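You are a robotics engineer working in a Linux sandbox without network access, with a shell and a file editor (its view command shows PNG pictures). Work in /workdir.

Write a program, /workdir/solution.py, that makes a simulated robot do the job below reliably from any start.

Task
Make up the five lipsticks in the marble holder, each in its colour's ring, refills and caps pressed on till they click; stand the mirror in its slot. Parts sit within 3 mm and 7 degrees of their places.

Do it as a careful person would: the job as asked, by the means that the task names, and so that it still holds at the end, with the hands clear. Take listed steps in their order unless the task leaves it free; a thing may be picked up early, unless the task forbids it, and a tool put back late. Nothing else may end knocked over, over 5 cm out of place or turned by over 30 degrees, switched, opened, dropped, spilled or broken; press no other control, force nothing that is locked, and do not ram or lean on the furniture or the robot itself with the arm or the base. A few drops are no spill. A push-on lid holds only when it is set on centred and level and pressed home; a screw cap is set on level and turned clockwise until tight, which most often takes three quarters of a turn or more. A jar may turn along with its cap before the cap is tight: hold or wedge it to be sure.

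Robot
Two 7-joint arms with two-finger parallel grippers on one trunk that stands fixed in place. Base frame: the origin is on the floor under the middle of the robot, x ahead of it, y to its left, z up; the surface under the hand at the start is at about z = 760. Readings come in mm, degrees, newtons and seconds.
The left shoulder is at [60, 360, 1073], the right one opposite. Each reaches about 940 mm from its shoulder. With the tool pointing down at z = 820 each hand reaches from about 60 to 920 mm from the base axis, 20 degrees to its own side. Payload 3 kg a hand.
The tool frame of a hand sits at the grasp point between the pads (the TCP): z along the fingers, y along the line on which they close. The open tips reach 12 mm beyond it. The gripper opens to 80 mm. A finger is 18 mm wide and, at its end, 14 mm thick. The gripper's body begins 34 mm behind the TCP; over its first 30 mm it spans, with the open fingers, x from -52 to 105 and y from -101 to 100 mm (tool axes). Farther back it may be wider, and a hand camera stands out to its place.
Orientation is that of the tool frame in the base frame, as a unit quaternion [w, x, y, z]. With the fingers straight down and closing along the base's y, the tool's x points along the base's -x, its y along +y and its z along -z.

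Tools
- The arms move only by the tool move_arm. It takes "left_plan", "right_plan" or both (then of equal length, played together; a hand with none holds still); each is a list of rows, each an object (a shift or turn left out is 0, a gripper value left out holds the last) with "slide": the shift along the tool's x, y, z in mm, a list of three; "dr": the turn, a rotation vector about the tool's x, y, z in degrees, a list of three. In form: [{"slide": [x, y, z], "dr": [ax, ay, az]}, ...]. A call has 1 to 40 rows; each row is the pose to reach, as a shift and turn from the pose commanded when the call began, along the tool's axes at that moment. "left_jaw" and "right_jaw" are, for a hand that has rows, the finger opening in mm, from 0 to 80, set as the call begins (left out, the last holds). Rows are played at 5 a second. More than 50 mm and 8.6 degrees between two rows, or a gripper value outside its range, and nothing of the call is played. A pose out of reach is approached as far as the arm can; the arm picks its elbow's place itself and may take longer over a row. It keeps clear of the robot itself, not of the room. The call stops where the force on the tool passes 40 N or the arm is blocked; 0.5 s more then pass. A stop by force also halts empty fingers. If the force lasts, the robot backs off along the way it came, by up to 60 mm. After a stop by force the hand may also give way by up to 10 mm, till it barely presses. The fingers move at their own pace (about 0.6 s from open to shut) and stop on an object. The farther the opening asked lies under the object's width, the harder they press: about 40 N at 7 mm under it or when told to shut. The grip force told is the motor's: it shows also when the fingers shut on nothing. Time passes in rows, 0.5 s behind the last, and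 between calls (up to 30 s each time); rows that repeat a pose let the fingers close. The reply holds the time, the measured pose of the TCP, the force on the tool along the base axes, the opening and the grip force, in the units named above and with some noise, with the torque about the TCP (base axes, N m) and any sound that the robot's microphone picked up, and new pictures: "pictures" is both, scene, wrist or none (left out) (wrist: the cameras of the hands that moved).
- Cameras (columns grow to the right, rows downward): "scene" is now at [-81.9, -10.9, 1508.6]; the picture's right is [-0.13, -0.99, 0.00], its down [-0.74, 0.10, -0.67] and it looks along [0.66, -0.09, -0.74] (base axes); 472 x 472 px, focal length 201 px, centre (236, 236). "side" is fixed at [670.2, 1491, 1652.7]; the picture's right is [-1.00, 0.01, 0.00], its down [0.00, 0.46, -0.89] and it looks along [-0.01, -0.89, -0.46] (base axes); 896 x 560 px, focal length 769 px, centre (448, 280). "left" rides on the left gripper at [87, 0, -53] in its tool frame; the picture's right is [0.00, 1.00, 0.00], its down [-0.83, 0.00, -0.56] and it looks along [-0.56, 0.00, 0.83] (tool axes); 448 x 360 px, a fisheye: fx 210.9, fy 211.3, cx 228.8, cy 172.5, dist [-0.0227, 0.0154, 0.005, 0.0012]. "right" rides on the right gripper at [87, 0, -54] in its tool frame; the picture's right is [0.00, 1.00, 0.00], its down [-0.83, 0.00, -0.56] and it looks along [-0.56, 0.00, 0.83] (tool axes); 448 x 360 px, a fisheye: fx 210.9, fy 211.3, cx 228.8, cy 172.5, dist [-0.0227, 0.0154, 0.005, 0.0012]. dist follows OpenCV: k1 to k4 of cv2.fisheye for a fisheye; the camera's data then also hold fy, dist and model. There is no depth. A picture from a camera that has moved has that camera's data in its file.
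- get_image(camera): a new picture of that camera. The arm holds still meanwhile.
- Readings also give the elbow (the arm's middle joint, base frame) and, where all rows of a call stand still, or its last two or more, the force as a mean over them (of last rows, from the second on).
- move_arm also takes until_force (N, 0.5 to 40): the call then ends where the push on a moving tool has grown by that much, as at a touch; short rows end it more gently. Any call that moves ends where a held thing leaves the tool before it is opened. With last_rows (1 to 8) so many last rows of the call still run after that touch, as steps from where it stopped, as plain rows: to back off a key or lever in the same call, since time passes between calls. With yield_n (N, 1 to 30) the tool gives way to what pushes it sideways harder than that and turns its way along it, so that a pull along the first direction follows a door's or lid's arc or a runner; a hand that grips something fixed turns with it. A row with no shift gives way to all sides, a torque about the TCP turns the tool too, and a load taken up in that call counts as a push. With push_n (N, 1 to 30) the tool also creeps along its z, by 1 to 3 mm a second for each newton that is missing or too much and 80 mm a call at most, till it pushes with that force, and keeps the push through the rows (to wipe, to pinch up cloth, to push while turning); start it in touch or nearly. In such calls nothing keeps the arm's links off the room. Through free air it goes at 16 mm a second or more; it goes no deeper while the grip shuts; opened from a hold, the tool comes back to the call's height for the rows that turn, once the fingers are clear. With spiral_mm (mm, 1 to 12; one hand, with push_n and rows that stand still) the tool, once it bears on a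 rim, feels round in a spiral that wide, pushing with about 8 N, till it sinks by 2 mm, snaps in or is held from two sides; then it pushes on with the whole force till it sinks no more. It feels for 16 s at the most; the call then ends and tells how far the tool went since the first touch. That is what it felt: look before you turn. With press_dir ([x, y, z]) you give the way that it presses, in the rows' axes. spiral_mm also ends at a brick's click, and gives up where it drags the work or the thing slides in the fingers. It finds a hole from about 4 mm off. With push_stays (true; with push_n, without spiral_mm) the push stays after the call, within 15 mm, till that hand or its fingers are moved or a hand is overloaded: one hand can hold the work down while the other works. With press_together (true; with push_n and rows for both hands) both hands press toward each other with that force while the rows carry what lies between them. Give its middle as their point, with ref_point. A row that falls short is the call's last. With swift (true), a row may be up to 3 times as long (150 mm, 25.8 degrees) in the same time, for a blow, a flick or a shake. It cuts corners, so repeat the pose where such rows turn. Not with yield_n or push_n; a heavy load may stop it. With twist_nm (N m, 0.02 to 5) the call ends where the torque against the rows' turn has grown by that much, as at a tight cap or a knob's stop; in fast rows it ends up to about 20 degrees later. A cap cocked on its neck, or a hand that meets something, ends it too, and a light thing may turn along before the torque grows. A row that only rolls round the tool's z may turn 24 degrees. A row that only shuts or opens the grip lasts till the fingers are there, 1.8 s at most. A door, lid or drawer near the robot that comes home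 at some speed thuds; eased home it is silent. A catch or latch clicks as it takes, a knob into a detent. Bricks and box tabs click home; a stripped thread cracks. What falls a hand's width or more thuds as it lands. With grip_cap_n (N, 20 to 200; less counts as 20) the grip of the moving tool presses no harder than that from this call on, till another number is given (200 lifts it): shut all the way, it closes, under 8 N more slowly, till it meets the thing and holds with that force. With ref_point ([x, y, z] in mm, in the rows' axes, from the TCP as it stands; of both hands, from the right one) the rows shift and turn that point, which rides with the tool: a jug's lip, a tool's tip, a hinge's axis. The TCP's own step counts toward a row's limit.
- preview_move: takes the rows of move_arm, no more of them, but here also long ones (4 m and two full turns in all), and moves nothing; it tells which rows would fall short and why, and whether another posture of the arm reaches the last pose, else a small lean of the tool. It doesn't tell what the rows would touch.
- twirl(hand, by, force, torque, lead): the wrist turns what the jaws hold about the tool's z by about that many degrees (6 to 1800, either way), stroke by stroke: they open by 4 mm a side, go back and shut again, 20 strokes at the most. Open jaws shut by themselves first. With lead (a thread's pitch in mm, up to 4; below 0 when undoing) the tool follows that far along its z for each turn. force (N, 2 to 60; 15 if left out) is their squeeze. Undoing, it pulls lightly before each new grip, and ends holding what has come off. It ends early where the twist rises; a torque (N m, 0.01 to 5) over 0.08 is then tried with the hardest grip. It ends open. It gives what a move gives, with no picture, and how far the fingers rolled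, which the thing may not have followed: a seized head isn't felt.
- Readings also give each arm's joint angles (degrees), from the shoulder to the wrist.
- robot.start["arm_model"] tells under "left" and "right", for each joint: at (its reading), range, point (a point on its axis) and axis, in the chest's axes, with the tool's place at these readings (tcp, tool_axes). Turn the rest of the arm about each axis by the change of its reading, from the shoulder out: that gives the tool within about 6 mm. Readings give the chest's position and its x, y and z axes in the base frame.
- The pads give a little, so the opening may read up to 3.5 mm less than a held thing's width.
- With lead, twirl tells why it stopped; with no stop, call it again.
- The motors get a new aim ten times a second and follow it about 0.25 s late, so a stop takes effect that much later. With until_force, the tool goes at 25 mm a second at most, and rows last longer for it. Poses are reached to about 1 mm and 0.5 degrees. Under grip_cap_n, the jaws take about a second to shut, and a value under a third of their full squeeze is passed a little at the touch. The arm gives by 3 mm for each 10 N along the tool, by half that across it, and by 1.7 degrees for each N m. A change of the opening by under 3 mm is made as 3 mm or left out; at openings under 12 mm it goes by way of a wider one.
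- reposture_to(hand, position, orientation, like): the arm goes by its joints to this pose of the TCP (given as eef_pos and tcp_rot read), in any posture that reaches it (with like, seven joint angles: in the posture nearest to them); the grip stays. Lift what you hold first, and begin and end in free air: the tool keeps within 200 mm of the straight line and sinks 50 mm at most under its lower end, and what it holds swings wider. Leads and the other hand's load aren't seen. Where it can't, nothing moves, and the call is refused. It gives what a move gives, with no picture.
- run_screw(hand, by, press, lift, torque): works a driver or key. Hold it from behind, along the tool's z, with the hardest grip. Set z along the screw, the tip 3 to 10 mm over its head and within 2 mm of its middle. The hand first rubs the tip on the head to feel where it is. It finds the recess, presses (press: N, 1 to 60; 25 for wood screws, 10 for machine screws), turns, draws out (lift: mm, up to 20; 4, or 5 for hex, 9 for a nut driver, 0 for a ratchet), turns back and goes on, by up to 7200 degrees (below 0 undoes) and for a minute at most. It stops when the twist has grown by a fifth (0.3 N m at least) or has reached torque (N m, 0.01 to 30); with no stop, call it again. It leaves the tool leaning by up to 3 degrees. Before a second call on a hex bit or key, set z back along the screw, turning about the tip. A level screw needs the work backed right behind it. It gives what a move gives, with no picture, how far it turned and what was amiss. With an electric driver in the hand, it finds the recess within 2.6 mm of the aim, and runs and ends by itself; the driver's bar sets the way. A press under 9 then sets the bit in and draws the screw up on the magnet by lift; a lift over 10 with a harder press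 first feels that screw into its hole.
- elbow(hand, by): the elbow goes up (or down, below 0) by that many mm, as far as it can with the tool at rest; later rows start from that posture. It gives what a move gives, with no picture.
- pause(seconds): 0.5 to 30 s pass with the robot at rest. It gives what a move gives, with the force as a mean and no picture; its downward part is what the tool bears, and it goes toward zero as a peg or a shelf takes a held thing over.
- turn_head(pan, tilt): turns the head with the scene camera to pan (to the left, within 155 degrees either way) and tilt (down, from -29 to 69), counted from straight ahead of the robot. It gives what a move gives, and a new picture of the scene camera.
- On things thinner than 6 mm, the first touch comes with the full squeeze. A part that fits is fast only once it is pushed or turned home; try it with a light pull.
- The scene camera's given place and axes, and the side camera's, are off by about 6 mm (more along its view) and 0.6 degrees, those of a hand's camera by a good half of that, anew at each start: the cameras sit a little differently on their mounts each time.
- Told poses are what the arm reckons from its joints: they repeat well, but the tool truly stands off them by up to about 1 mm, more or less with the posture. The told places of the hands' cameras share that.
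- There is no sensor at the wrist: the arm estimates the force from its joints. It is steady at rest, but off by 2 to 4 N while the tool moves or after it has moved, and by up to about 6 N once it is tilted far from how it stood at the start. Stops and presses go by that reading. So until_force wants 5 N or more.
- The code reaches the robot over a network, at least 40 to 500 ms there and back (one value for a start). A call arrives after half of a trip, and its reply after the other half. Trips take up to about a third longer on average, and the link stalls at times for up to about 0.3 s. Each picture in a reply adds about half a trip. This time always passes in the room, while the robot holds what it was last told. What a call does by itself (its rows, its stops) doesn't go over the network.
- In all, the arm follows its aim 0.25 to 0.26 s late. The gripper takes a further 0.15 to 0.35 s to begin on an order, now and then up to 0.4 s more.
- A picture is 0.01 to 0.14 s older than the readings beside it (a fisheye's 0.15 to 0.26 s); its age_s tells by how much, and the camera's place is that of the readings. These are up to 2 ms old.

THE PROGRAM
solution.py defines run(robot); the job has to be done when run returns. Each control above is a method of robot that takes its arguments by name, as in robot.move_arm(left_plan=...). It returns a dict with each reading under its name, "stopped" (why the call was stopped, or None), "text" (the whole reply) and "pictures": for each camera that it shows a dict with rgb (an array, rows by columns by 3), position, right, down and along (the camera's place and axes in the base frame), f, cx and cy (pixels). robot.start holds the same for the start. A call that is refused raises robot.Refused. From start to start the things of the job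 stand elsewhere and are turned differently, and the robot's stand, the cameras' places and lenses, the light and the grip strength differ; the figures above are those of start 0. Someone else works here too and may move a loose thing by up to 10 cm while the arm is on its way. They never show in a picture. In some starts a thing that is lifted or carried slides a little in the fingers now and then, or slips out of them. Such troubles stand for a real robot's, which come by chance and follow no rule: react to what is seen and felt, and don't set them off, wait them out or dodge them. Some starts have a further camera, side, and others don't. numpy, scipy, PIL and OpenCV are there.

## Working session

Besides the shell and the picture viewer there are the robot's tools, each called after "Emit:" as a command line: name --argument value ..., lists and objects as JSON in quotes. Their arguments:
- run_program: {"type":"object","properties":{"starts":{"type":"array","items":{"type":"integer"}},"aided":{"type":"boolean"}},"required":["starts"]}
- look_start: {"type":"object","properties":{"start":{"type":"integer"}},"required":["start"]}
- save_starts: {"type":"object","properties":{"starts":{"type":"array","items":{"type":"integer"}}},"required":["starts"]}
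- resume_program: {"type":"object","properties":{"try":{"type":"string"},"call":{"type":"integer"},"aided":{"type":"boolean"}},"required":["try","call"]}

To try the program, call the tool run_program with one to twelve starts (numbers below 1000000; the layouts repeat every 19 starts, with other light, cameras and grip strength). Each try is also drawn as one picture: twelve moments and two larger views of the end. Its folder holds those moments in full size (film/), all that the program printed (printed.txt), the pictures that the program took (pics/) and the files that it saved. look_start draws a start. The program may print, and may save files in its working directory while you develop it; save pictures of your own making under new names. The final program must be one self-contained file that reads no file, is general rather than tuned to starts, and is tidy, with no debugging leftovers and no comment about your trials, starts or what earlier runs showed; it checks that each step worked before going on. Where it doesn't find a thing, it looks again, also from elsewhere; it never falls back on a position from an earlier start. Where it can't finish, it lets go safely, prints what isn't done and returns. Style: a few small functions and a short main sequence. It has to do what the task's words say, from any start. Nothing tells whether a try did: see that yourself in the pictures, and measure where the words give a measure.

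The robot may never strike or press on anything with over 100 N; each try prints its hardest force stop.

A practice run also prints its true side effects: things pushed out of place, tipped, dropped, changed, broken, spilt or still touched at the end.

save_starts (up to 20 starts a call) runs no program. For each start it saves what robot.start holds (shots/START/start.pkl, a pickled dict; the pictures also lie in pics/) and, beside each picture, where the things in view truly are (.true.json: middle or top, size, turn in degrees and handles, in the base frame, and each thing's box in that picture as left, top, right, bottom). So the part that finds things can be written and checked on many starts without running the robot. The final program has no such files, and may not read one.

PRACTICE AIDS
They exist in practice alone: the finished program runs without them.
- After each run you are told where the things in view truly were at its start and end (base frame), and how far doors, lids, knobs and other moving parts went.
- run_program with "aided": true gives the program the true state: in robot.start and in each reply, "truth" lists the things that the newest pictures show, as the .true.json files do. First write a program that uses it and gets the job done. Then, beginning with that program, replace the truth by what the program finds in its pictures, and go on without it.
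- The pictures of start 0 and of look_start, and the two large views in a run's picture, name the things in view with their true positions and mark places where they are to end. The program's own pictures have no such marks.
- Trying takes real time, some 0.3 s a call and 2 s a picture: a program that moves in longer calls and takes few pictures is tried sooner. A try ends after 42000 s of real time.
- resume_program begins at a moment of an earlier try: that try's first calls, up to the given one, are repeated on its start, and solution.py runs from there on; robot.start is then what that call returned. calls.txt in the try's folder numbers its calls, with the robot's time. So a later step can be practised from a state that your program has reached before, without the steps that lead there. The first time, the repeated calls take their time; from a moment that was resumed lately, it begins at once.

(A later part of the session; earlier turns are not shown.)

```bash
cd /workdir && cat src/i_job.py
```

```text
# ---------------------------------------------------------------- picking and passing

def hover_over(plan):
    return at_height(plan.position - 30 * plan.axes[:, 2], max(plan.position[2] + 85, 875)), plan.axes


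def feel_to(arm, position, slack, step=5):
    """Go on gently to a position; true if the hand comes that near to it before it meets something twice."""
    return any(arm.move(position, step=step, until_force=7) or np.linalg.norm(arm.position - position) < slack for _ in range(2))


def rise(arm, back=0):
    """Draw the hand back along its fingers, then straight up."""
    if back:
        arm.shift(-back * arm.axes[:, 2], 8)
    arm.move(at_height(arm.position, max(arm.position[2], TRANSIT)), step=20)


def holds(arm, part, slack=1.5):
    return arm.grips(2 * part.radius - 3.2, 2 * part.radius + slack)


def check_load(arm):
    if not holds(arm, arm.held, 40):
        raise Trouble(f"the {arm.held} slipped")


def reach_down(arm, position, axes, opening, way=-UP):
    """Bring the fingers down to a pose, for the last stretch along a way, or back off where they meet something."""
    near = position - 22 * way
    arm.go(at_height(near, min(arm.position[2], near[2] + 50)), axes, step=12, hold=1, jaw=opening)
    if not (feel_to(arm, near, 1) and feel_to(arm, position, 3, 2.5)):
        rise(arm, 8)
        raise Trouble("the fingers met something")


def accept(scene, plan):
    """Refuse a tight plan, since a new look may show a better one; with each refusal a tighter one will do."""
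    if plan.score < max(POOR - 2 * scene.refusals, WORST):
        scene.refusals += 1
        raise Trouble(f"there is no room for the fingers at the {plan.part}")


def approach(scene, plan):
    """Look closely at the part, plan anew for where it really is and bring the fingers there."""
    arm, part, before = plan.arm, plan.part, copy.copy(plan.part)
    if not sight_part(scene, look_twice(scene, arm, *hover_over(plan)), part) and len(scene.tries_at(part)) < 2:
        scene.tried.append((part.centre, plan.axes))
        raise Trouble(f"the {part} isn't where it was")
    if plan.use == "pushed":
        plan = replace(plan, position=plan.position + part.centre - before.centre)
        plan.score = min(plan.score, -np.linalg.norm(part.centre - before.centre))
    else:
        plan = plan_grasp(scene, arm, part, plan.use, plan if part.axis @ before.axis > 0 else None)
    dbg('grasp', plan.row, plan.score, plan.position, *yaw_and_lean(plan.axes), plan.opening)
    scene.tried.append((part.centre, plan.axes))
    accept(scene, plan)
    if angle_between(arm.axes, plan.axes) > 5:
        travel(scene, arm, *hover_over(plan))
    if not arm.reaches((plan.position, plan.axes)):
        raise Trouble(f"the {part} can't be reached that way")
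    reach_down(arm, plan.position, plan.axes, plan.opening, -UP if plan.use == "pushed" else plan.axes[:, 2])
    return plan


def pick(scene, plan):
    """Take a part and lift it."""
    arm, part, plan = plan.arm, plan.part, approach(scene, plan)
    arm.set_jaw(0)
    if not holds(arm, part, 40 if plan.use == "moved" else 1.5):
        arm.set_jaw(plan.opening)
        rise(arm, 22)
        raise Trouble(f"the fingers missed the {part}")
    arm.held = arm.centred(part)
    scene.parts.remove(part)
    scene.refusals = 0
    rise(arm, 22)
    check_load(arm)


def push(scene, plan):
    """Push a lying part to where it can be grasped."""
    arm, plan = plan.arm, approach(scene, plan)
    feel_to(arm, arm.position + plan.stroke, 0, 2.5)
    arm.shift(-3 * unit(plan.stroke), 3)
    rise(arm)
    survey(scene, arm)


def sight_load(giver, taker, part):
    """The part in the giver's fingers as the taker's camera sees it from two sides."""
    spot, lean = part.point(part.length + 45), lean_of(-part.axis)
    views = [taker.look(spot, attitude(yaw, lean), 80) for yaw in (-90 * taker.sign, 0)]
    for view, finger in itertools.product(views, np.split(in_base(*giver.pose, fingers(giver.opening - 2)), 2)):
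        hide(view, finger)
    found = Patch(views, part.colour, part.centre, 1.0, least=0).fit_free(part, np.eye(3), np.cross([giver.axes[:, 1]], part.axis))
    dbg('in giver', (found.centre - part.centre) @ giver.axes, (found.axis - part.axis) @ giver.axes, found.quality)
    note('giver', giver)
    if found.quality < 0.25:
        raise Trouble(f"the {part} doesn't show in the fingers")
    giver.held = found.carried(giver.pose, TOOL)
    return found


def pass_over(scene, giver, taker):
    """Hand a part that is held by its lower end to the other hand, which takes it along its axis."""
    lean = np.degrees(np.arccos(-giver.held.axis[2])) / 2
    spot = at_height(scene.middle * [1, 0.5, 1], 880 + 101 * np.sin(np.radians(lean)) - 35 * np.cos(np.radians(lean)))
    travel(scene, giver, spot, attitude(90 * taker.sign, (0, taker.sign * lean)))
    check_load(giver)
    part = giver.load
    travel(scene, taker, part.point(part.length + 110), attitude(-90 * taker.sign, lean_of(-part.axis)))
    part = sight_load(giver, taker, part)
    pad_top = ((in_base(*giver.pose, PAD) - part.point(0)) @ part.axis).max()
    tips = max(GRIPS[part.kind][2], pad_top + 1.5)
    if tips > GRIPS[part.kind][1] - 4:
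        raise Trouble(f"the {part} sits too deep in the fingers")
    pitch = reaching_pitch(scene, taker, part)
    position = part.point(tips + 12 + 9 * np.sin(np.radians(pitch)))
    axes = attitude(0, lean_of(-part.axis)) @ turn([0, pitch, 0])
    taker.go(position + 45 * part.axis, axes, step=12, hold=1, jaw=2 * part.radius + 9)
    taker.move(position + 30 * part.axis, axes, step=8)
    arrived = feel_to(taker, position, 2, 4)
    if arrived:
        taker.set_jaw(0)
    if not (arrived and holds(taker, part)):
        taker.set_jaw(2 * part.radius + 9)
        taker.shift(70 * part.axis, 10)
        raise Trouble(f"the {taker.side} hand didn't get the {part}")
    taker.held, giver.held = taker.centred(part), None
    giver.set_jaw(2 * part.radius + 16)
    giver.shift(-70 * giver.axes[:, 2], 15)
    park(scene, giver)


def put_down(scene, arm):
    """Set the held part down at a clear place on a tray."""
    position, axes = plan_rest(scene, arm)
    travel(scene, arm, at_height(position, TRANSIT), axes)
    arm.go(position + 55 * UP, axes, step=12)
    if feel_to(arm, position + 6 * UP, 1):
        arm.move(position - 3 * UP, step=1, until_force=7)
    scene.parts.append(arm.load)
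    arm.set_jaw(arm.opening + 10)
    arm.held = None
    rise(arm, 22)


# ---------------------------------------------------------------- fitting

# How far above its place each part first meets something, and how near to its place it has to get before it is pressed.
FITS = {"case": (18, 6.5), "refill": (10, 4.5), "cap": (48, 9)}
TAPS = sorted(grid(np.arange(-3, 4), np.arange(-2, 3), [0]).reshape(-1, 3) * 0.9, key=lambda t: np.hypot(t[0], 1.5 * t[1]))[:25]


def lower_into(arm, home, axes, depth, slack):
    """Lower what the hand holds by the last depth to its home pose, tapping around where it meets a rim."""
    home = home + axes @ arm.offset
    for z in (20, 13, 6):
        arm.go(home + (depth + z) * UP, axes, step=10)
    for tap, then in zip(TAPS, TAPS[1:]):
        arm.move(at_height(arm.position, home[2] - slack - 2), step=1.5, until_force=7)
        dbg('tap', (arm.position - home) @ axes * [1, 1, -1], arm.force, arm.opening, arm.offset)
        if not arm.clicked and (not arm.grips(2.5, 80) or not arm.reply["stopped"]):
            break
        if arm.clicked or arm.position[2] < home[2] + slack:
            arm.offset = (arm.offset + 0.6 * tap).clip(-1.5, 1.5)
            return
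        aside = at_level(home + axes @ then - arm.position, 0)
        arm.shift(6 * UP, 3)
        arm.shift(aside)
    arm.shift((depth + 20) * UP, 6)
    raise Trouble("it doesn't go in")


def press(arm):
    """Press down in steps until a click is heard, the force gets large or the fingers slide."""
    start, pressed = arm.position[2], 0
    while not arm.clicked and arm.force[2] < 30 and arm.position[2] > start - 4 and pressed < 20:
        arm.shift(-2.5 * UP, 1.5, hold=2)
        pressed += 2.5
    dbg('pressed', pressed, arm.position[2] - start, arm.force, arm.clicked)
    arm.shift(max(pressed - start + arm.position[2], 0) * UP, 4)


def press_from_above(arm, seat):
    """Press a cap home by its top, or a refill by its sleeve's shoulder, with the fingertips."""
    top, opening = (28, 13.5) if seat.kind == "refill" else (seat.length, 0)
    arm.shift((seat.point(top)[2] + 18 - arm.position[2]) * UP, 6)
    arm.set_jaw(opening)
    arm.shift(-10 * UP, 1.5, until_force=7)
    press(arm)


def press_home(scene, arm, seat):
    """Press the part that the hand holds in its place till it clicks, let go of it and see that it stays."""
    if seat.kind != "case":
        press(arm)
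    arm.set_jaw(arm.opening + 9)
    arm.held = None
    if seat.kind != "case" and not arm.clicked:
        press_from_above(arm, seat)
    name = seat.kind, seat.colour
    scene.clicked += [name] * arm.clicked
    scene.placed += [name] * (name not in scene.placed)
    rise(arm)
    dbg('seated', str(seat), arm.clicked)
    if name not in read_holder(scene, arm):
        raise Trouble(f"the {seat} doesn't show in the holder")


def insert(scene, arm):
    """Put the held part into its place in the holder."""
    held = arm.held
    arm.lift_elbow()
    aim_at_holder(scene, arm, lambda: plan_seating(scene, arm, held))
    check_load(arm)
    sight_held(arm)
    arm.clicked = False
    lower_into(arm, *plan_seating(scene, arm, held), *FITS[held.kind])
    press_home(scene, arm, scene.seat(held.kind, held.colour))


def press_again(scene, arms, kind, colour):
    """Take hold of a part that stands in its place without having clicked, and press it home."""
    arm = free_arm(scene, arms, scene.seat(kind, colour).centre)
    held = Part(kind, colour, (GRIPS[kind][2] + 12 - PROFILES[kind][-1][1] / 2) * UP, -UP)
    reach_down(arm, *aim_at_holder(scene, arm, lambda: plan_seating(scene, arm, held)), 2 * held.radius + 9)
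    arm.clicked = False
    arm.set_jaw(0)
    press_home(scene, arm, scene.seat(kind, colour))
    if not arm.clicked:
        raise Trouble(f"the {held} doesn't click")


def take_mirror(scene, arm):
    mirror = sight_mirror(scene, arm, scene.mirror, TRAY_FLOOR)
    if mirror is None:
        raise Trouble("the mirror isn't where it was")
    reach_down(arm, *mirror_grasp(arm, mirror, TRAY_FLOOR + MIRROR_GRIP), 20)
    arm.set_jaw(0)
    if not arm.grips(2.5, 7):
        arm.set_jaw(20)
        raise Trouble("the fingers missed the mirror")
    scene.mirror, arm.has_mirror = mirror, True
    arm.shift(25 * UP, 4)


def steady_mirror(arm):
    """Leave the mirror so little play that it can't tip, let it settle and draw the fingers off it."""
    arm.set_jaw(9)
    arm.move(hold=6)
    arm.shift(30 * UP, 3)
    rise(arm)


def set_mirror(arm, home, axes, aside):
    """Lower the mirror into a slot and let go of it; a touch on the rim, that far aside, tells how low it hangs."""
    arm.go(home + aside + 46 * UP, axes, step=10, hold=1)
    if feel_to(arm, home + aside + 10 * UP, 0, 2):
        rise(arm)
        raise Trouble("the mirror doesn't meet the slot's rim")
    dbg('hang', arm.position - home)
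    home, arm.clicked = at_height(home, arm.position[2] - 18), False
    arm.shift(6 * UP, 3)
    lower_into(arm, home, axes, 18, 9)
    arm.has_mirror = False
    steady_mirror(arm)


def straighten_mirror(scene, arm):
    """See that the mirror stands upright in its slot, and nudge it there where it leans."""
    for _ in range(4):
        position, axes = aim_at_holder(scene, arm, lambda: mirror_grasp(arm, scene.slot(), HOLE_FLOOR + MIRROR_HEIGHT - 5))
        mirror = sight_mirror(scene, arm, scene.slot(), HOLE_FLOOR)
        if mirror is None or np.linalg.norm((mirror - scene.slot())[:2]) > 11:
            break
        if abs(at_level(mirror - scene.slot(), 0) @ axes[:, 1]) < 2:
            return
        reach_down(arm, position, axes, 27)
        steady_mirror(arm)
    raise Trouble("the mirror doesn't show upright in its slot")


# ---------------------------------------------------------------- the job

ATTEMPTS, MOVES = 10, 20  # for each step of the job, and for each attempt at a kind of part


def free_arm(scene, arms, point):
    """The arm on a point's side, with the other one out of its way."""
    for arm in arms.values():
        if arm.side != scene.side_of(point) or arm.twisted:
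            park(scene, arm)
    return arms[scene.side_of(point)]


def get_ready(scene, arms):
    """Calibrate both cameras and find everything."""
    for arm in arms.values():
        arm.go(at_height(arm.position, HIGH))
        arm.go(np.array([480, 330 * arm.sign, HIGH]), attitude(0))
    for arm in arms.values():
        calibrate_eye(scene, arm)
        survey(scene, arm)


def fit_next(scene, arms, kind):
    """Bring one part of a kind into the holder, or to where it is easier to take."""
    plan = choose(scene, arms, kind)
    dbg('==', str(plan.part), plan.use, plan.arm.side, plan.score, plan.stroke)
    snapshot(scene, arms)
    accept(scene, plan)
    arm = free_arm(scene, arms, plan.part.centre)
    if plan.use == "pushed":
        return push(scene, plan)
    pick(scene, plan)
    if plan.use == "moved":
        put_down(scene, arm)
    elif plan.use == "passed":
        taker = arms["left" if arm.side == "right" else "right"]
        pass_over(scene, arm, taker)
        insert(scene, taker)
    else:
        insert(scene, arm)


def fit_all(scene, arms, kind):
    """Fit the parts of one kind that are still to go in."""
    for _ in range(MOVES):
        if scene.due(kind):
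            fit_next(scene, arms, kind)
    for colour in scene.unclicked(kind):
        press_again(scene, arms, kind, colour)


def stand_mirror(scene, arms):
    if scene.mirror is None:
        raise Trouble("the mirror doesn't show")
    dbg('== mirror')
    snapshot(scene, arms)
    arm = free_arm(scene, arms, scene.mirror)
    if depth_in(scene.holder, at_height(scene.mirror, 0), HOLDER_HALF) < 0:
        take_mirror(scene, arm)
        home, axes = aim_at_holder(scene, arm, lambda: mirror_grasp(arm, scene.slot(), HOLE_FLOOR + MIRROR_GRIP))
        set_mirror(arm, home, axes, 6.5 * heading(scene.holder[2] + 90))
        scene.mirror = scene.slot()
    straighten_mirror(scene, arm)
    scene.mirror_placed = True


def clear_hands(scene, arms):
    """Set down what the hands hold and take them out of the way."""
    for arm in sorted(arms.values(), key=lambda arm: bool(arm.held or arm.has_mirror)):
        rise(arm)
        if arm.position[2] < TRANSIT - 10:
            arm.shift(80 * arm.outward(arm.position) + 40 * UP, 10)
            arm.reposture(at_height(arm.position, HIGH), attitude(-90 * arm.sign))
        if arm.held and holds(arm, arm.held, 40):
            put_down(scene, arm)
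        if arm.has_mirror and arm.grips(2.5, 7):
            position, axes = mirror_grasp(arm, scene.mirror, TRAY_FLOOR + MIRROR_GRIP)
            travel(scene, arm, at_height(position, TRANSIT), axes)
            set_mirror(arm, position, axes, 6 * axes[:, 1])
        arm.held, arm.has_mirror = None, False
        park(scene, arm)


def recover(scene, arms, reach):
    """Empty both hands and look at everything anew."""
    clear_hands(scene, arms)
    known = [(kind, colour) for top, colour in scene.clicked for kind in ("case", top)]
    for arm in arms.values():
        known += read_holder(scene, arm)
        park(scene, arm)
    scene.placed = list(dict.fromkeys(known))
    for arm in arms.values():
        survey(scene, arm, reach)


def persist(step, scene, arms, *details):
    """Do a step of the job; after each trouble look at everything anew, farther around, and go on with it."""
    for attempt in range(ATTEMPTS):
        try:
            if attempt and step not in (get_ready, clear_hands):
                recover(scene, arms, min(160 + 40 * attempt, 320))
            step(scene, arms, *details)
            return True
        except Trouble as trouble:
            dbg('TROUBLE', trouble)
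            print(f"Trouble: {trouble}.")
    return False


def report(scene):
    undone = [f"the {colour} {kind} isn't in" for kind in PROFILES for colour in COLOURS if (kind, colour) not in scene.placed]
    undone += [f"the {colour} {kind} didn't click" for kind in PROFILES for colour in scene.unclicked(kind)]
    undone += ["the mirror isn't in its slot"] * (not scene.mirror_placed)
    print("Not done: " + "; ".join(undone) + "." if undone else "The five lipsticks are made up and the mirror stands in its slot.")


def run(robot):
    scene, arms = Scene(), {side: Arm(robot, side) for side in ("left", "right")}
    if persist(get_ready, scene, arms):
        for kind in PROFILES:
            persist(fit_all, scene, arms, kind)
        persist(stand_mirror, scene, arms)
        persist(clear_hands, scene, arms)
    report(scene)
```

```bash
cd /workdir && cat src/f_arm.py src/g_plan.py
```

```text
# ---------------------------------------------------------------- the arms

TOOL = (np.zeros(3), np.eye(3))
NEAREST, REACH = 255.0, 760.0  # how near to the shoulder and how far from it the wrist moves with ease


def attitude(yaw, lean=(0, 0)):
    """The tool's axes: fingers down but leaning toward the base's x and y; at yaw 0 the camera is on the robot's side."""
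    return turn([lean[1], -lean[0], 0]) @ turn([0, 0, yaw]) @ np.diag([-1.0, 1, -1])


def lean_of(direction):
    return unit(direction[:2]) * np.degrees(np.arctan2(np.hypot(*direction[:2]), -direction[2]))


def yaw_and_lean(axes):
    lean = lean_of(axes[:, 2])
    return -bearing(attitude(0, lean).T @ axes[:, 0]), lean


def angle_between(axes, other):
    return np.degrees(Rotation.from_matrix(axes.T @ other).magnitude())


class Arm:
    """One arm, moved along straight lines, with its wrist camera and what it holds (in the tool frame)."""

    def __init__(self, robot, side):
        self.robot, self.side, self.sign = robot, side, 1 if side == "left" else -1
        self.shoulder = np.array([60, 360 * self.sign, 1073.0])
        self.eye, self.held, self.has_mirror, self.clicked = Eye(), None, False, False
        self.offset = np.zeros(3)  # by how much parts went in beside the aim, in the tool frame
        self.read(robot.start)

    def call(self, control, **arguments):
        try:
            return getattr(self.robot, control)(**arguments)
        except self.robot.Refused as refusal:
            raise Trouble(f"{control} was refused: {refusal}") from refusal

    def read(self, reply):
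        w, x, y, z = reply[f"{self.side}_tcp_rot"]
        self.reply, self.angles = reply, reply[f"{self.side}_joint angles"]
        self.opening, self.grip = reply[f"{self.side}_opening"], reply[f"{self.side}_finger_force"]
        self.position = np.array(reply[f"{self.side}_eef_pos"], float)
        self.axes = Rotation.from_quat([x, y, z, w]).as_matrix()
        self.force = np.array(reply.get(f"{self.side}_mean force", reply[f"{self.side}_contact_force"]), float)
        self.clicked |= "snap" in str(reply.get("heard"))

    @property
    def pose(self):
        return self.position, self.axes

    @property
    def load(self):
        """The held part in the base frame."""
        return self.held.carried(TOOL, self.pose)

    def centred(self, part):
        """A part in the tool frame, once the fingers have shut on it."""
        held = part.carried(self.pose, TOOL)
        axis = held.axis * ([0, 1, 0] if self.opening > 2 * part.radius + 14 else [1, 0, 1])
        return replace(held, centre=held.centre * [1, 0, 1], axis=unit(axis))

    def wrist_turn(self, position, yaw):
        """The yaw in the middle of the wrist's range at a position, and how far this yaw is from it."""
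        middle = bearing(position - self.shoulder) - 45 * self.sign
        return middle, (yaw - middle + 180) % 360 - 180

    def overreach(self, positions, axes):
        """How far the wrist would be beyond easy reach in these poses."""
        return np.linalg.norm(positions - 210 * axes[..., 2] - self.shoulder, axis=-1) - REACH

    def cramp(self, positions, axes):
        """How far the wrist would be too near to the shoulder in these poses, or on its way up from them."""
        x, y, z = (positions - 210 * axes[..., 2] - self.shoulder).T
        return NEAREST - np.hypot(np.hypot(x, y) - 88, np.maximum(z, 0))

    def outward(self, position):
        return unit(at_level(position - self.shoulder, 0))

    def within_reach(self, position, axes):
        return position + (max(self.cramp(position, axes), 0) - max(self.overreach(position, axes), 0)) * self.outward(position)

    def lift_elbow(self):
        if abs(self.angles[2]) > 25 and self.angles[1] > 15:
            self.read(self.call("elbow", hand=self.side, by=200))

    @property
    def twisted(self):
        return abs(self.angles[2]) > 40

    def reposture(self, position, axes):
        """Go by the joints to a pose high in free air, with the arm in its usual posture."""
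        x, y, z, w = Rotation.from_matrix(axes).as_quat()
        swing, yaw = bearing(position - self.shoulder), sum(self.wrist_turn(position, yaw_and_lean(axes)[0]))
        with contextlib.suppress(Trouble):
            self.read(self.call("reposture_to", hand=self.side, position=list(position), orientation=[w, x, y, z],
                                like=[-self.sign * swing, -25, 0, 140, 0, 65, self.sign * (yaw - swing)]))

    def path(self, start, end, step):
        """Poses from one pose to another that keep off the shoulder and turn the wrist the way that its range allows."""
        (yaw0, lean0), (yaw1, lean1) = yaw_and_lean(start[1]), yaw_and_lean(end[1])
        yaw0, yaw1 = sum(self.wrist_turn(start[0], yaw0)), sum(self.wrist_turn(end[0], yaw1))
        if abs((yaw1 - yaw0 + 180) % 360 - 180) < 8:
            yaw1 = yaw0 + (yaw1 - yaw0 + 180) % 360 - 180
        turned = np.hypot(yaw1 - yaw0, np.linalg.norm(lean1 - lean0))
        count = int(np.ceil(max(np.linalg.norm(end[0] - start[0]) / step, turned / 8, 1)))
        poses = [(start[0] + t * (end[0] - start[0]), attitude(yaw0 + t * (yaw1 - yaw0), lean0 + t * (lean1 - lean0)))
                 for t in np.arange(1, count + 1) / count]
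        allowed = max(self.cramp(*start), self.cramp(*end), 0)
        return [(position + max(self.cramp(position, axes) - allowed, 0) * self.outward(position), axes) for position, axes in poses]

    def plan(self, poses):
        return {f"{self.side}_plan": [{"slide": list(self.axes.T @ (position - self.position)),
                                       "dr": list(Rotation.from_matrix(self.axes.T @ axes).as_rotvec(degrees=True))}
                                      for position, axes in poses]}

    def move(self, position=None, axes=None, step=35, hold=0, jaw=None, **options):
        """Go straight to a pose. True if nothing stopped the hand."""
        end = (self.position if position is None else np.array(position, float), self.axes if axes is None else axes)
        poses = self.path(self.pose, end, step) + [end] * hold
        if jaw is not None:
            options[f"{self.side}_jaw"] = float(np.clip(jaw, 0, 80))
        for first in range(0, len(poses), 40):
            self.read(self.call("move_arm", **self.plan(poses[first:first + 40]), **options))
            if self.reply["stopped"]:
                return False
        return True

    def go(self, position=None, axes=None, **options):
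        """Move through free air, and make sure that the hand got there."""
        position, axes = self.position if position is None else position, self.axes if axes is None else axes
        for _ in range(2):
            if not self.move(position, axes, **options):
                raise Trouble(f"the {self.side} hand was stopped: {self.reply['stopped']}")
            if np.linalg.norm(self.position - position) < 6 and angle_between(self.axes, axes) < 3:
                return
        raise Trouble(f"the {self.side} hand fell short")

    def shift(self, vector, step=35, **options):
        return self.move(self.position + vector, step=step, **options)

    def set_jaw(self, opening):
        if not self.move(hold=4, jaw=opening):
            self.move(hold=4, jaw=opening)

    def grips(self, least, most):
        return self.grip > 8 and least < self.opening < most

    def reaches(self, *poses):
        """Whether the arm can go through these poses from where it is."""
        stops = [self.pose, *poses]
        path = [pose for a, b in zip(stops, stops[1:]) for pose in self.path(a, b, 45)[::-3][::-1]]
        return "every row is in reach" in self.call("preview_move", **self.plan(path))["text"]

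    def view(self):
        view = View(self.reply["pictures"][self.side], self.eye, self.opening)
        if self.held:
            hide_part([view], self.load, 3)
        return view

    def look(self, position=None, axes=None, jaw=None):
        self.go(position, axes, hold=2, jaw=jaw, pictures="wrist")
        return self.view()


# ---------------------------------------------------------------- planning

def mirrored(points):
    return np.vstack([points, np.multiply(points, [1, -1, 1])])


# The hand's outline in the tool frame; a finger's y counts from its pad.
FINGER = np.vstack([grid([-9, -4.5, 0, 4.5, 9], [0, 3.5, 7, 10.5, 14], [12]).reshape(-1, 3),
                    grid([-9, 9], [0, 7], [5, -2, -9, -17, -25]).reshape(-1, 3),
                    [(x, y, z) for x in (-9, 0, 9) for y, z in ((14, 6), (14, -1), (14, -8), (21, -16), (28, -25))]])
BODY = np.vstack([[(k * x, y, z) for x, z in ((0, -35), (7.5, -35), (15, -35), (19, -45), (23, -55), (30, -75))
                   for k in (-1, 1) if x or k > 0 for y in np.linspace(-101, 101, 27)],
                  grid([-52, -44, -36, -28], [-16, -8, 0, 8, 16], [-44]).reshape(-1, 3),
                  [(x, y, z) for x, z in ((40, -76), (50, -74), (57, -71), (63, -68), (69, -64), (75, -60), (84, -54), (93, -48),
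                                          (99, -57), (105, -66), (96, -86), (-52, -64), (-52, -84)) for y in (-14, -7, 0, 7, 14)],
                  grid([-25, 25], [-101, 101], [-100]).reshape(-1, 3),
                  np.vstack([52 * CIRCLE[::3] - z * UP for z in range(107, 300, 30)])])
WRIST = np.vstack([68 * CIRCLE[::3] + z * UP for z in (-45, 0, 45)])
PAD = grid([-9, 9], [0], [-8, 12]).reshape(-1, 3)
TIP = grid([-9, 9], [0, 14], [12]).reshape(-1, 3)
# The stretch of each part that takes a grip, and the height that parts the giving fingers from the taking ones.
GRIPS = {"case": (0, 30, 20), "refill": (9, 28, 18), "cap": (0, 54, 28)}
SKEWS = {"case": 35, "refill": 22, "cap": 50}  # how far from square the fingers may shut on a part just to move it
GOOD, FAIR, POOR, WORST = -3.0, -4.5, -8.0, -14.0


@dataclass
class Plan:
    """What an arm is to do with a part: take it to go 'in', be 'passed' on or be 'moved', or have it 'pushed'."""
    arm: Arm
    part: Part
    use: str
    score: float
    position: np.ndarray = None
    axes: np.ndarray = None
    opening: float = 0.0
    row: np.ndarray = None
    stroke: np.ndarray = None


def in_base(positions, axes, local):
    return positions[..., None, :] + local @ np.swapaxes(axes, -1, -2)


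def fingers(openings):
    return mirrored(FINGER) + np.multiply.outer(openings, mirrored(0 * FINGER + [0, 0.5, 0]))


def body_room(scene, arm, positions, axes):
    """For each pose, the room left around the gripper's body, its camera and the wrist."""
    points = in_base(positions, axes, BODY)
    joint = positions - 210 * axes[..., 2]
    wrist = (joint + 88 * unit(at_level(arm.shoulder - joint, 0)))[..., None, :] + WRIST
    known = np.minimum(scene.gap(points), points[..., 2] - TRAY_FLOOR)
    unknown = scene.clutter_gap(np.concatenate([points, wrist], -2)).min(-1) - 2
    return np.minimum(known.min(-1) - 0.3 * np.maximum(2 - known, 0).sum(-1), unknown) - 3


def finger_room(scene, positions, axes, openings):
    points = in_base(positions, axes, fingers(openings))
    floor = points[..., 2] - floor_at(scene.trays.values(), positions)[..., None]
    return np.minimum.reduce([scene.gap(points), scene.clutter_gap(points) + 3, floor + 0.7]).min(-1)


def risk(room):
    return 4 * np.exp(-np.maximum(room, 0)) + 8 * np.maximum(-room, 0)


def grasp_poses(part, rows):
    """Tool poses for rows of: spin about the part's axis, pitch from along it, height on it, offset across it, skew."""
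    first = unit(np.cross(part.axis, [0, 1, 0] if abs(part.axis[2]) > 0.9 else UP))
    spun = np.column_stack([first, np.cross(part.axis, first), part.axis]) @ turn(rows[:, :1] * UP)
    axes = spun @ turn(rows[:, 1:2] * [0, 1, 0]) @ attitude(0) @ turn(rows[:, 4:5] * UP)
    return part.point(rows[:, 2]) + rows[:, 3:4] * spun[..., 0], axes


def width_between(part, positions, axes):
    """The opening at which the pads first touch the part."""
    skin = np.vstack([np.linspace(*np.split(rims, 2), 9).reshape(-1, 3) for rims in outline(part, 0)])
    local = (skin - positions[:, None]) @ axes
    return 2 * np.maximum((abs(local[..., 1]) * ramp(abs(local[..., 0]), 16, 11)).max(-1), part.radius)


def reaching_pitch(scene, arm, part):
    """The slant in the fingers that a part needs for this arm to reach its place with the hand leaning."""
    return np.clip(0.35 * arm.overreach(scene.seat(part.kind, part.colour).centre + 60 * UP, attitude(0)), 0, 20)


def posture_score(scene, arm, part, positions, axes):
    """How well these poses at a part suit the arm; those that failed there before count less."""
    lean = np.degrees(np.arccos(np.clip(-axes[:, 2, 2], -1, 1)))
    twist = abs(arm.wrist_turn(part.centre, bearing(-axes[..., 0].T))[1])
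    excess = [lean - 32, twist + 0.8 * lean - 150, arm.overreach(positions, axes) / 10, arm.cramp(positions, axes) / 10]
    repeats = sum(np.einsum("nij,ij->n", axes, other) > 2.94 for other in scene.tries_at(part))
    return -(lean / 25) ** 2 - (twist / 170) ** 4 - 2.5 * repeats - 2 * np.maximum(excess, 0).sum(0)


def grip_score(scene, arm, part, use, rows):
    """How good these grips are in free air."""
    positions, axes = grasp_poses(part, rows)
    low, high, split = GRIPS[part.kind]
    line = (part.point(np.arange(low + 0.5, high)) - positions[:, None]) @ axes
    bite = ramp(np.minimum(9 - abs(line[..., 0]), 10 - abs(line[..., 2] - 2)), -2, 4).sum(-1)
    pad = (in_base(positions, axes, PAD) - part.point(0)) @ part.axis
    skew = np.degrees(np.arcsin(np.minimum(abs(axes[..., 1] @ part.axis), 1)))
    if part.kind != "refill":
        skew = np.minimum(skew, 30 + 2 * (90 - skew))  # from end to end
    lowest = in_base(positions, axes, mirrored(TIP + [0, part.radius, 0]))[..., 2].min(-1)
    excess = [10 * (1.5 - bite), skew - SKEWS[part.kind], floor_at(scene.trays.values(), part.centre) - lowest,
              abs(line[..., 1].mean(-1)) - (0 if part.kind == "refill" else 6) - 3]
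    if use == "in":
        excess += [abs(rows[:, 1]) - 24, 5 * (abs(rows[:, 3]) - 0.5), 5 * (split - pad.min(-1)), 5 * (5 - bite),
                   reaching_pitch(scene, arm, part) - abs(rows[:, 1])]
    if use == "passed":
        excess += [rows[:, 1] + 88, -160 - rows[:, 1], 5 * (pad.max(-1) - split + 1), 5 * (3.5 - bite)]
    return posture_score(scene, arm, part, positions, axes) + 1.5 * np.log(np.clip(bite, 0.1, 12) / 12) \
        - (skew / SKEWS[part.kind]) ** 2 - 2 * np.maximum(excess, 0).sum(0)


def room_score(scene, arm, part, positions, axes, play):
    """How clear of other things the hand stays as it comes to these grips, with some play a side, and shuts."""
    others, width = scene.without(part), width_between(part, positions, axes)
    opening = np.minimum(width + 2 * np.clip(play, 1, 6), 80)
    near = np.minimum.reduce([finger_room(others, positions, axes, width)] +
                             [finger_room(others, positions - back * axes[..., 2], axes, opening) for back in (0, 8, 18)])
    wide = np.minimum(*(body_room(scene, arm, positions - back * axes[..., 2], axes) for back in (0, 20)))
    return -risk(near / 1.3) - risk(wide / 4) - risk((opening - width) / 2.6) - 0.01 * abs(width + 2 * play - opening)


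def plan_grasp(scene, arm, part, use, like=None):
    """The best grasp of a part for a use, or the best one near an earlier grasp."""
    def score(rows):
        rows = rows * free
        return grip_score(scene, arm, part, use, rows) + room_score(scene, arm, part, *grasp_poses(part, rows), rows[:, 5])
    pitch, offset = {"in": ((-24, 24), 0.5), "passed": ((-160, -88), 14), "moved": ((-180, 180), 14)}[use]
    free = np.array([1, 1, 1, 1, use == "moved", 1])
    rows = free * np.random.default_rng(0).uniform([0, pitch[0], -5, -offset, -95, 1.5],
                                                   [360, pitch[1], part.length + 5, offset, 95, 5], (120000, 6))
    axes = grasp_poses(part, rows)[1]
    alike = np.einsum("nij,ij->n", axes, like.axes) > 2.8 if like else True
    rows = rows[np.argsort(~((axes[:, 2, 2] < -0.82) & alike), kind="stable")[:600 if like else 10000]]
    rows = rows[np.argsort(grip_score(scene, arm, part, use, rows) < -7, kind="stable")[:700 if use == "moved" else 300]]
    starts = [*rows[np.argsort(-score(rows))[:4]], *([like.row] if like else [])]
    row, best = max((refine(score, start, [5, 4, 2, min(offset, 1.5), 5, 0.7], 10, 20) for start in starts), key=lambda fit: fit[1])
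    positions, axes = grasp_poses(part, free * row[None])
    opening = width_between(part, positions, axes)[0] + 2 * np.clip(row[5], 1, 6)
    return Plan(arm, part, use, best, positions[0], axes[0], opening, free * row)


def ease(scene, arm, part):
    """What a lying part's place costs a plain grasp across its middle; nil for a good place."""
    spot = part.point(np.mean(GRIPS[part.kind][:2]))
    leans = [along * part.axis + across * np.cross(UP, part.axis) for along in (-25, 0, 25) for across in (-12, 0, 12)]
    leans += [lean + 0.3 * max(arm.cramp(spot, attitude(0, lean)) + 8, 0) * -arm.outward(spot) for lean in leans[1::3]]
    axes = np.array([attitude(bearing(part.axis) + flip, lean) for flip in (0, 180) for lean in leans])
    positions = spot - 9 * axes[..., 2]
    lowest = in_base(positions, axes, mirrored(TIP + [0, part.radius + 4, 0]))[..., 2].min(-1)
    lifts = np.maximum(floor_at(scene.trays.values(), spot) + 2 - lowest, 0)
    positions += np.outer(lifts, UP)
    scores = posture_score(scene, arm, part, positions, axes) + room_score(scene, arm, part, positions, axes, 4)
    return min((scores - 0.4 * lifts).max() + 1.5, 0)


def push_poses(part, way, rows):
    """Tool poses and openings for a push with the leading edge of one fingertip.

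    The rows hold two leans, the yaw, the edge's place above the axis, behind and beside the part,
    and the opening, whose sign tells the finger.
    """
    sliding = abs(way @ part.axis) > 0.5
    middle, extent = (part.centre, part.length / 2) if sliding else (part.point(np.mean(GRIPS[part.kind][:2])), part.radius)
    axes = turn(rows[:, :3] * [1, 1, 0]) @ turn(rows[:, 2:3] * UP) @ attitude(0)
    openings = np.clip(abs(rows[:, 6]), 0, 80)
    corners = (TIP + np.multiply.outer(openings, [[0, 0.5, 0]])) * np.where(rows[:, 6:, None] < 0, [1, -1, 1], 1)
    corners = corners @ np.swapaxes(axes, 1, 2)
    lead = corners @ way - (corners @ way).max(1, keepdims=True)
    weights = np.exp(lead / 2)[..., None]
    edges = (corners * weights).sum(1) / weights.sum(1)
    edges += np.outer((corners @ way).max(1) - edges @ way, way)
    spots = middle + rows[:, 3:4] * UP - (extent + rows[:, 4:5]) * way + rows[:, 5:6] * np.cross(UP, way)
    return spots - edges, axes, openings


def push_score(scene, arm, part, way, length, rows):
    positions, axes, openings = push_poses(part, way, rows)
    others, sliding = scene.without(part), abs(way @ part.axis) > 0.5
    stops = [positions + t * way for t in np.linspace(0, length + 3, 2 + int(length / 14))]
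    near = np.minimum.reduce([finger_room(others, stop, axes, openings) for stop in stops]
                             + [part.gap(in_base(positions + z * UP, axes, fingers(openings))).min(-1) for z in (0, 5, 10)])
    wide = np.minimum.reduce([body_room(scene, arm, stop, axes) for stop in stops[::-2] + stops[:1]])
    skew = np.sin(2 * np.radians(rows[:, 2] - bearing(way))) ** 2
    excess = [rows[:, 3] - (0.25 if sliding else 0.6) * part.radius, abs(rows[:, 5]) - 0.2 * part.radius, 1 - rows[:, 4]]
    return posture_score(scene, arm, part, positions, axes) - risk(near / 1.3) - risk(wide / 4) \
        - 1.5 * np.maximum(excess, 0).sum(0) - 0.05 * rows[:, 4] - (1.2 if sliding else 0.5) * skew


def plan_stroke(scene, arm, part, way, length):
    """The best way to push a lying part so far."""
    def score(rows):
        return push_score(scene, arm, part, way, length, rows)
    rows = np.random.default_rng(0).uniform([-30, -30, 0, 0, 3, 0, -95], [30, 30, 360, 4, 6, 0, 95], (2000, 7))
    rows[:, :2] *= np.linspace(0, 1, len(rows))[:, None] ** 0.3
    positions, axes, _ = push_poses(part, way, rows)
    rough = posture_score(scene, arm, part, positions, axes)
    for position, keep in ((positions, 500), (positions + length * way, 200)):
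        best = np.argsort(-rough)[:3 * keep]
        rough[best] -= risk(body_room(scene, arm, position[best], axes[best]) / 6) - 99
    rows = rows[np.argsort(-rough)[:200]]
    row, best = max((refine(score, start, [5, 5, 8, 1.2, 1, 1, 10], 10, 20) for start in rows[np.argsort(-score(rows))[:4]]),
                    key=lambda fit: fit[1])
    positions, axes, openings = push_poses(part, way, row[None])
    return Plan(arm, part, "pushed", best, positions[0], axes[0], openings[0], row, (length + row[4]) * way)


def free_pushes(scene, part, ways):
    """Each push along these ways that runs the part into nothing and not toward the table's edge."""
    def room(points):
        return np.minimum(others.gap(points), scene.clutter_gap(points) + 6).min()
    others, points = scene.without(part), np.vstack(outline(part, 0))
    front = min(np.mean([tray[0] for tray in scene.trays.values()]) - TRAY_HALF[0] - 28, part.centre[0] - 10)
    for way in ways:
        for length in (8, 13, 20, 30, 42, 56, 72, 90):
            swept = points + np.multiply.outer(np.arange(3, length + 4, 3), way)[:, None]
            if room(swept) < min(room(points), 0.5) - 1.5 or part.centre[0] + length * (way[0] - 0.15) < front:
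                break
            yield way, length, replace(part, centre=part.centre + length * way)


def plan_push(scene, arm, part, ways):
    """The best push that brings a lying part to where it can be grasped."""
    best = Plan(arm, part, "pushed", -np.inf)
    options = [(ease(scene.without(part), arm, moved) - length / 80, way, length)
               for way, length, moved in free_pushes(scene, part, ways)]
    for way in ways:
        after, _, length = max((o for o in options if o[1] is way), key=lambda o: o[0], default=(-np.inf, way, 0))
        if after > max(best.score, POOR):
            plan = plan_stroke(scene, arm, part, way, length)
            best = max(best, replace(plan, score=plan.score + after), key=lambda plan: plan.score)
    return best


def plan_pushes(scene, arm, part):
    """The best push along or across a lying part's axis, or the first of two if one won't do."""
    ways = list(heading(bearing(part.axis) + np.array([90, 270, 0, 180, 20, -20, 160, 200])))
    best, spent = plan_push(scene, arm, part, ways), None
    for way, length, moved in free_pushes(scene, part, ways):
        if best.score < FAIR and way is not spent:
            first = plan_stroke(scene, arm, part, way, length)
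            if first.score < max(best.score, 2 * POOR):
                spent = way
            else:
                second = plan_push(scene.without(part), arm, moved, [w for w in ways[:4] if abs(w @ way) < 0.5])
                best = max(best, replace(first, score=first.score + min(second.score + 1, 0) - length / 80), key=lambda plan: plan.score)
    return best


def plan_clearing(scene, arms, part, neighbour):
    """Move a neighbour out of a part's way."""
    plan = plan_grasp(scene, arms[scene.side_of(neighbour.centre)], neighbour, "moved")
    after = plan_grasp(scene.without(neighbour), arms[scene.side_of(part.centre)], part, "moved").score
    return replace(plan, score=plan.score + np.clip(after + 2.5, -4, 0))


def plan_seating(scene, arm, held):
    """The hand's pose that has a part, held like this, in its place in the holder."""
    yaws = np.arange(-180, 180, 5.0)
    axes = np.array([attitude(yaw) for yaw in yaws]) @ turn([0, np.degrees(np.arctan2(held.axis[0], -held.axis[2])), 0])
    positions = scene.seat(held.kind, held.colour).centre - axes @ held.centre
    askew = abs((yaws - scene.holder[2] + 90) % 180 - 90)
    twist = abs(arm.wrist_turn(positions[0], yaws)[1])
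    cost = askew / 20 + np.maximum(askew - 45, 0) + twist / 100 + np.maximum(twist - 130, 0) \
        + np.maximum(arm.overreach(positions + 60 * UP, axes), 0) / 5
    return positions[cost.argmin()], axes[cost.argmin()]


def plan_rest(scene, arm):
    """The hand's pose that sets the held part down on a tray, clear of all and good to take from there."""
    held, tray, rng = arm.held, scene.trays[arm.side], np.random.default_rng(0)
    pitch = np.degrees(np.arctan2(held.axis[0], -held.axis[2]))
    lean = turn([0, (pitch + 45) % 90 - 45, 0])
    options = []
    for x, y, yaw in rng.uniform([-60, -90, -180], [60, 90, 180], (250, 3)):
        axes = attitude(yaw) @ lean
        axis = axes @ held.axis
        part = replace(held, centre=place(tray, [[x, y, TRAY_FLOOR + half_height(held.kind, axis[2])]])[0], axis=axis)
        position = part.centre - axes @ held.centre
        room = min(scene.gap(np.vstack(outline(part, 10))).min(), body_room(scene, arm, position, axes),
                   finger_room(scene, position + 3 * UP, axes, arm.opening + 12))
        twist = max(abs(arm.wrist_turn(position, a)[1]) for a in (yaw, yaw if abs(axis[2]) > 0.7 else bearing(axis)))
        apart = min([np.linalg.norm(other.centre - part.centre) for other in scene.parts] + [80])
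        options.append((min(room, 4) - max(twist - 120, arm.overreach(position, axes), arm.cramp(position, axes) + 15, 0) + apart / 30 - np.hypot(x, y) / 100,
                        part, position, axes))
    options = sorted(options, key=lambda o: -o[0])[:8]
    use = "in" if options[0][1].axis[2] > 0.9 else "passed"
    return max(options, key=lambda o: o[0] + plan_grasp(scene, arm, o[1], use).score)[2:]


def mirror_grasp(arm, mirror, z):
    yaw = min(mirror[2] + np.array([0, 180]), key=lambda yaw: abs(arm.wrist_turn(at_height(mirror, z), yaw)[1]))
    return at_height(mirror, z), attitude(yaw)


def options(scene, arms, parts):
    """Plans for these parts, in rounds from the most to the least direct."""
    jobs = [(arms[scene.side_of(part.centre)], part) for part in parts]
    yield (plan_grasp(scene, arm, part, "in" if part.axis[2] > 0.9 else "passed") for arm, part in jobs)
    yield (plan_grasp(scene, arm, part, "moved") for arm, part in jobs)
    yield (plan_clearing(scene, arms, part, other) for part in parts for other in scene.parts
           if other is not part and np.linalg.norm(other.centre - part.centre) < 70)
    yield (plan_pushes(scene, arm, part) for arm, part in jobs if abs(part.axis[2]) < 0.7)


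def choose(scene, arms, kind):
    """The plan for the next part of a kind: the first that is good, else the best of the first round with a fair one."""
    parts = [part for colour, part in scene.identify(kind).items() if colour in scene.due(kind)]
    if not parts:
        raise Trouble(f"no {kind} shows")
    best = None
    for plans in options(scene, arms, sorted(parts, key=lambda part: len(scene.tries_at(part)))):
        for plan in plans:
            dbg('  option', str(plan.part), plan.use, plan.score)
            if plan.score > GOOD:
                return plan
            best = plan if best is None or plan.score > best.score else best
        if best.score > FAIR:
            break
    return best
```

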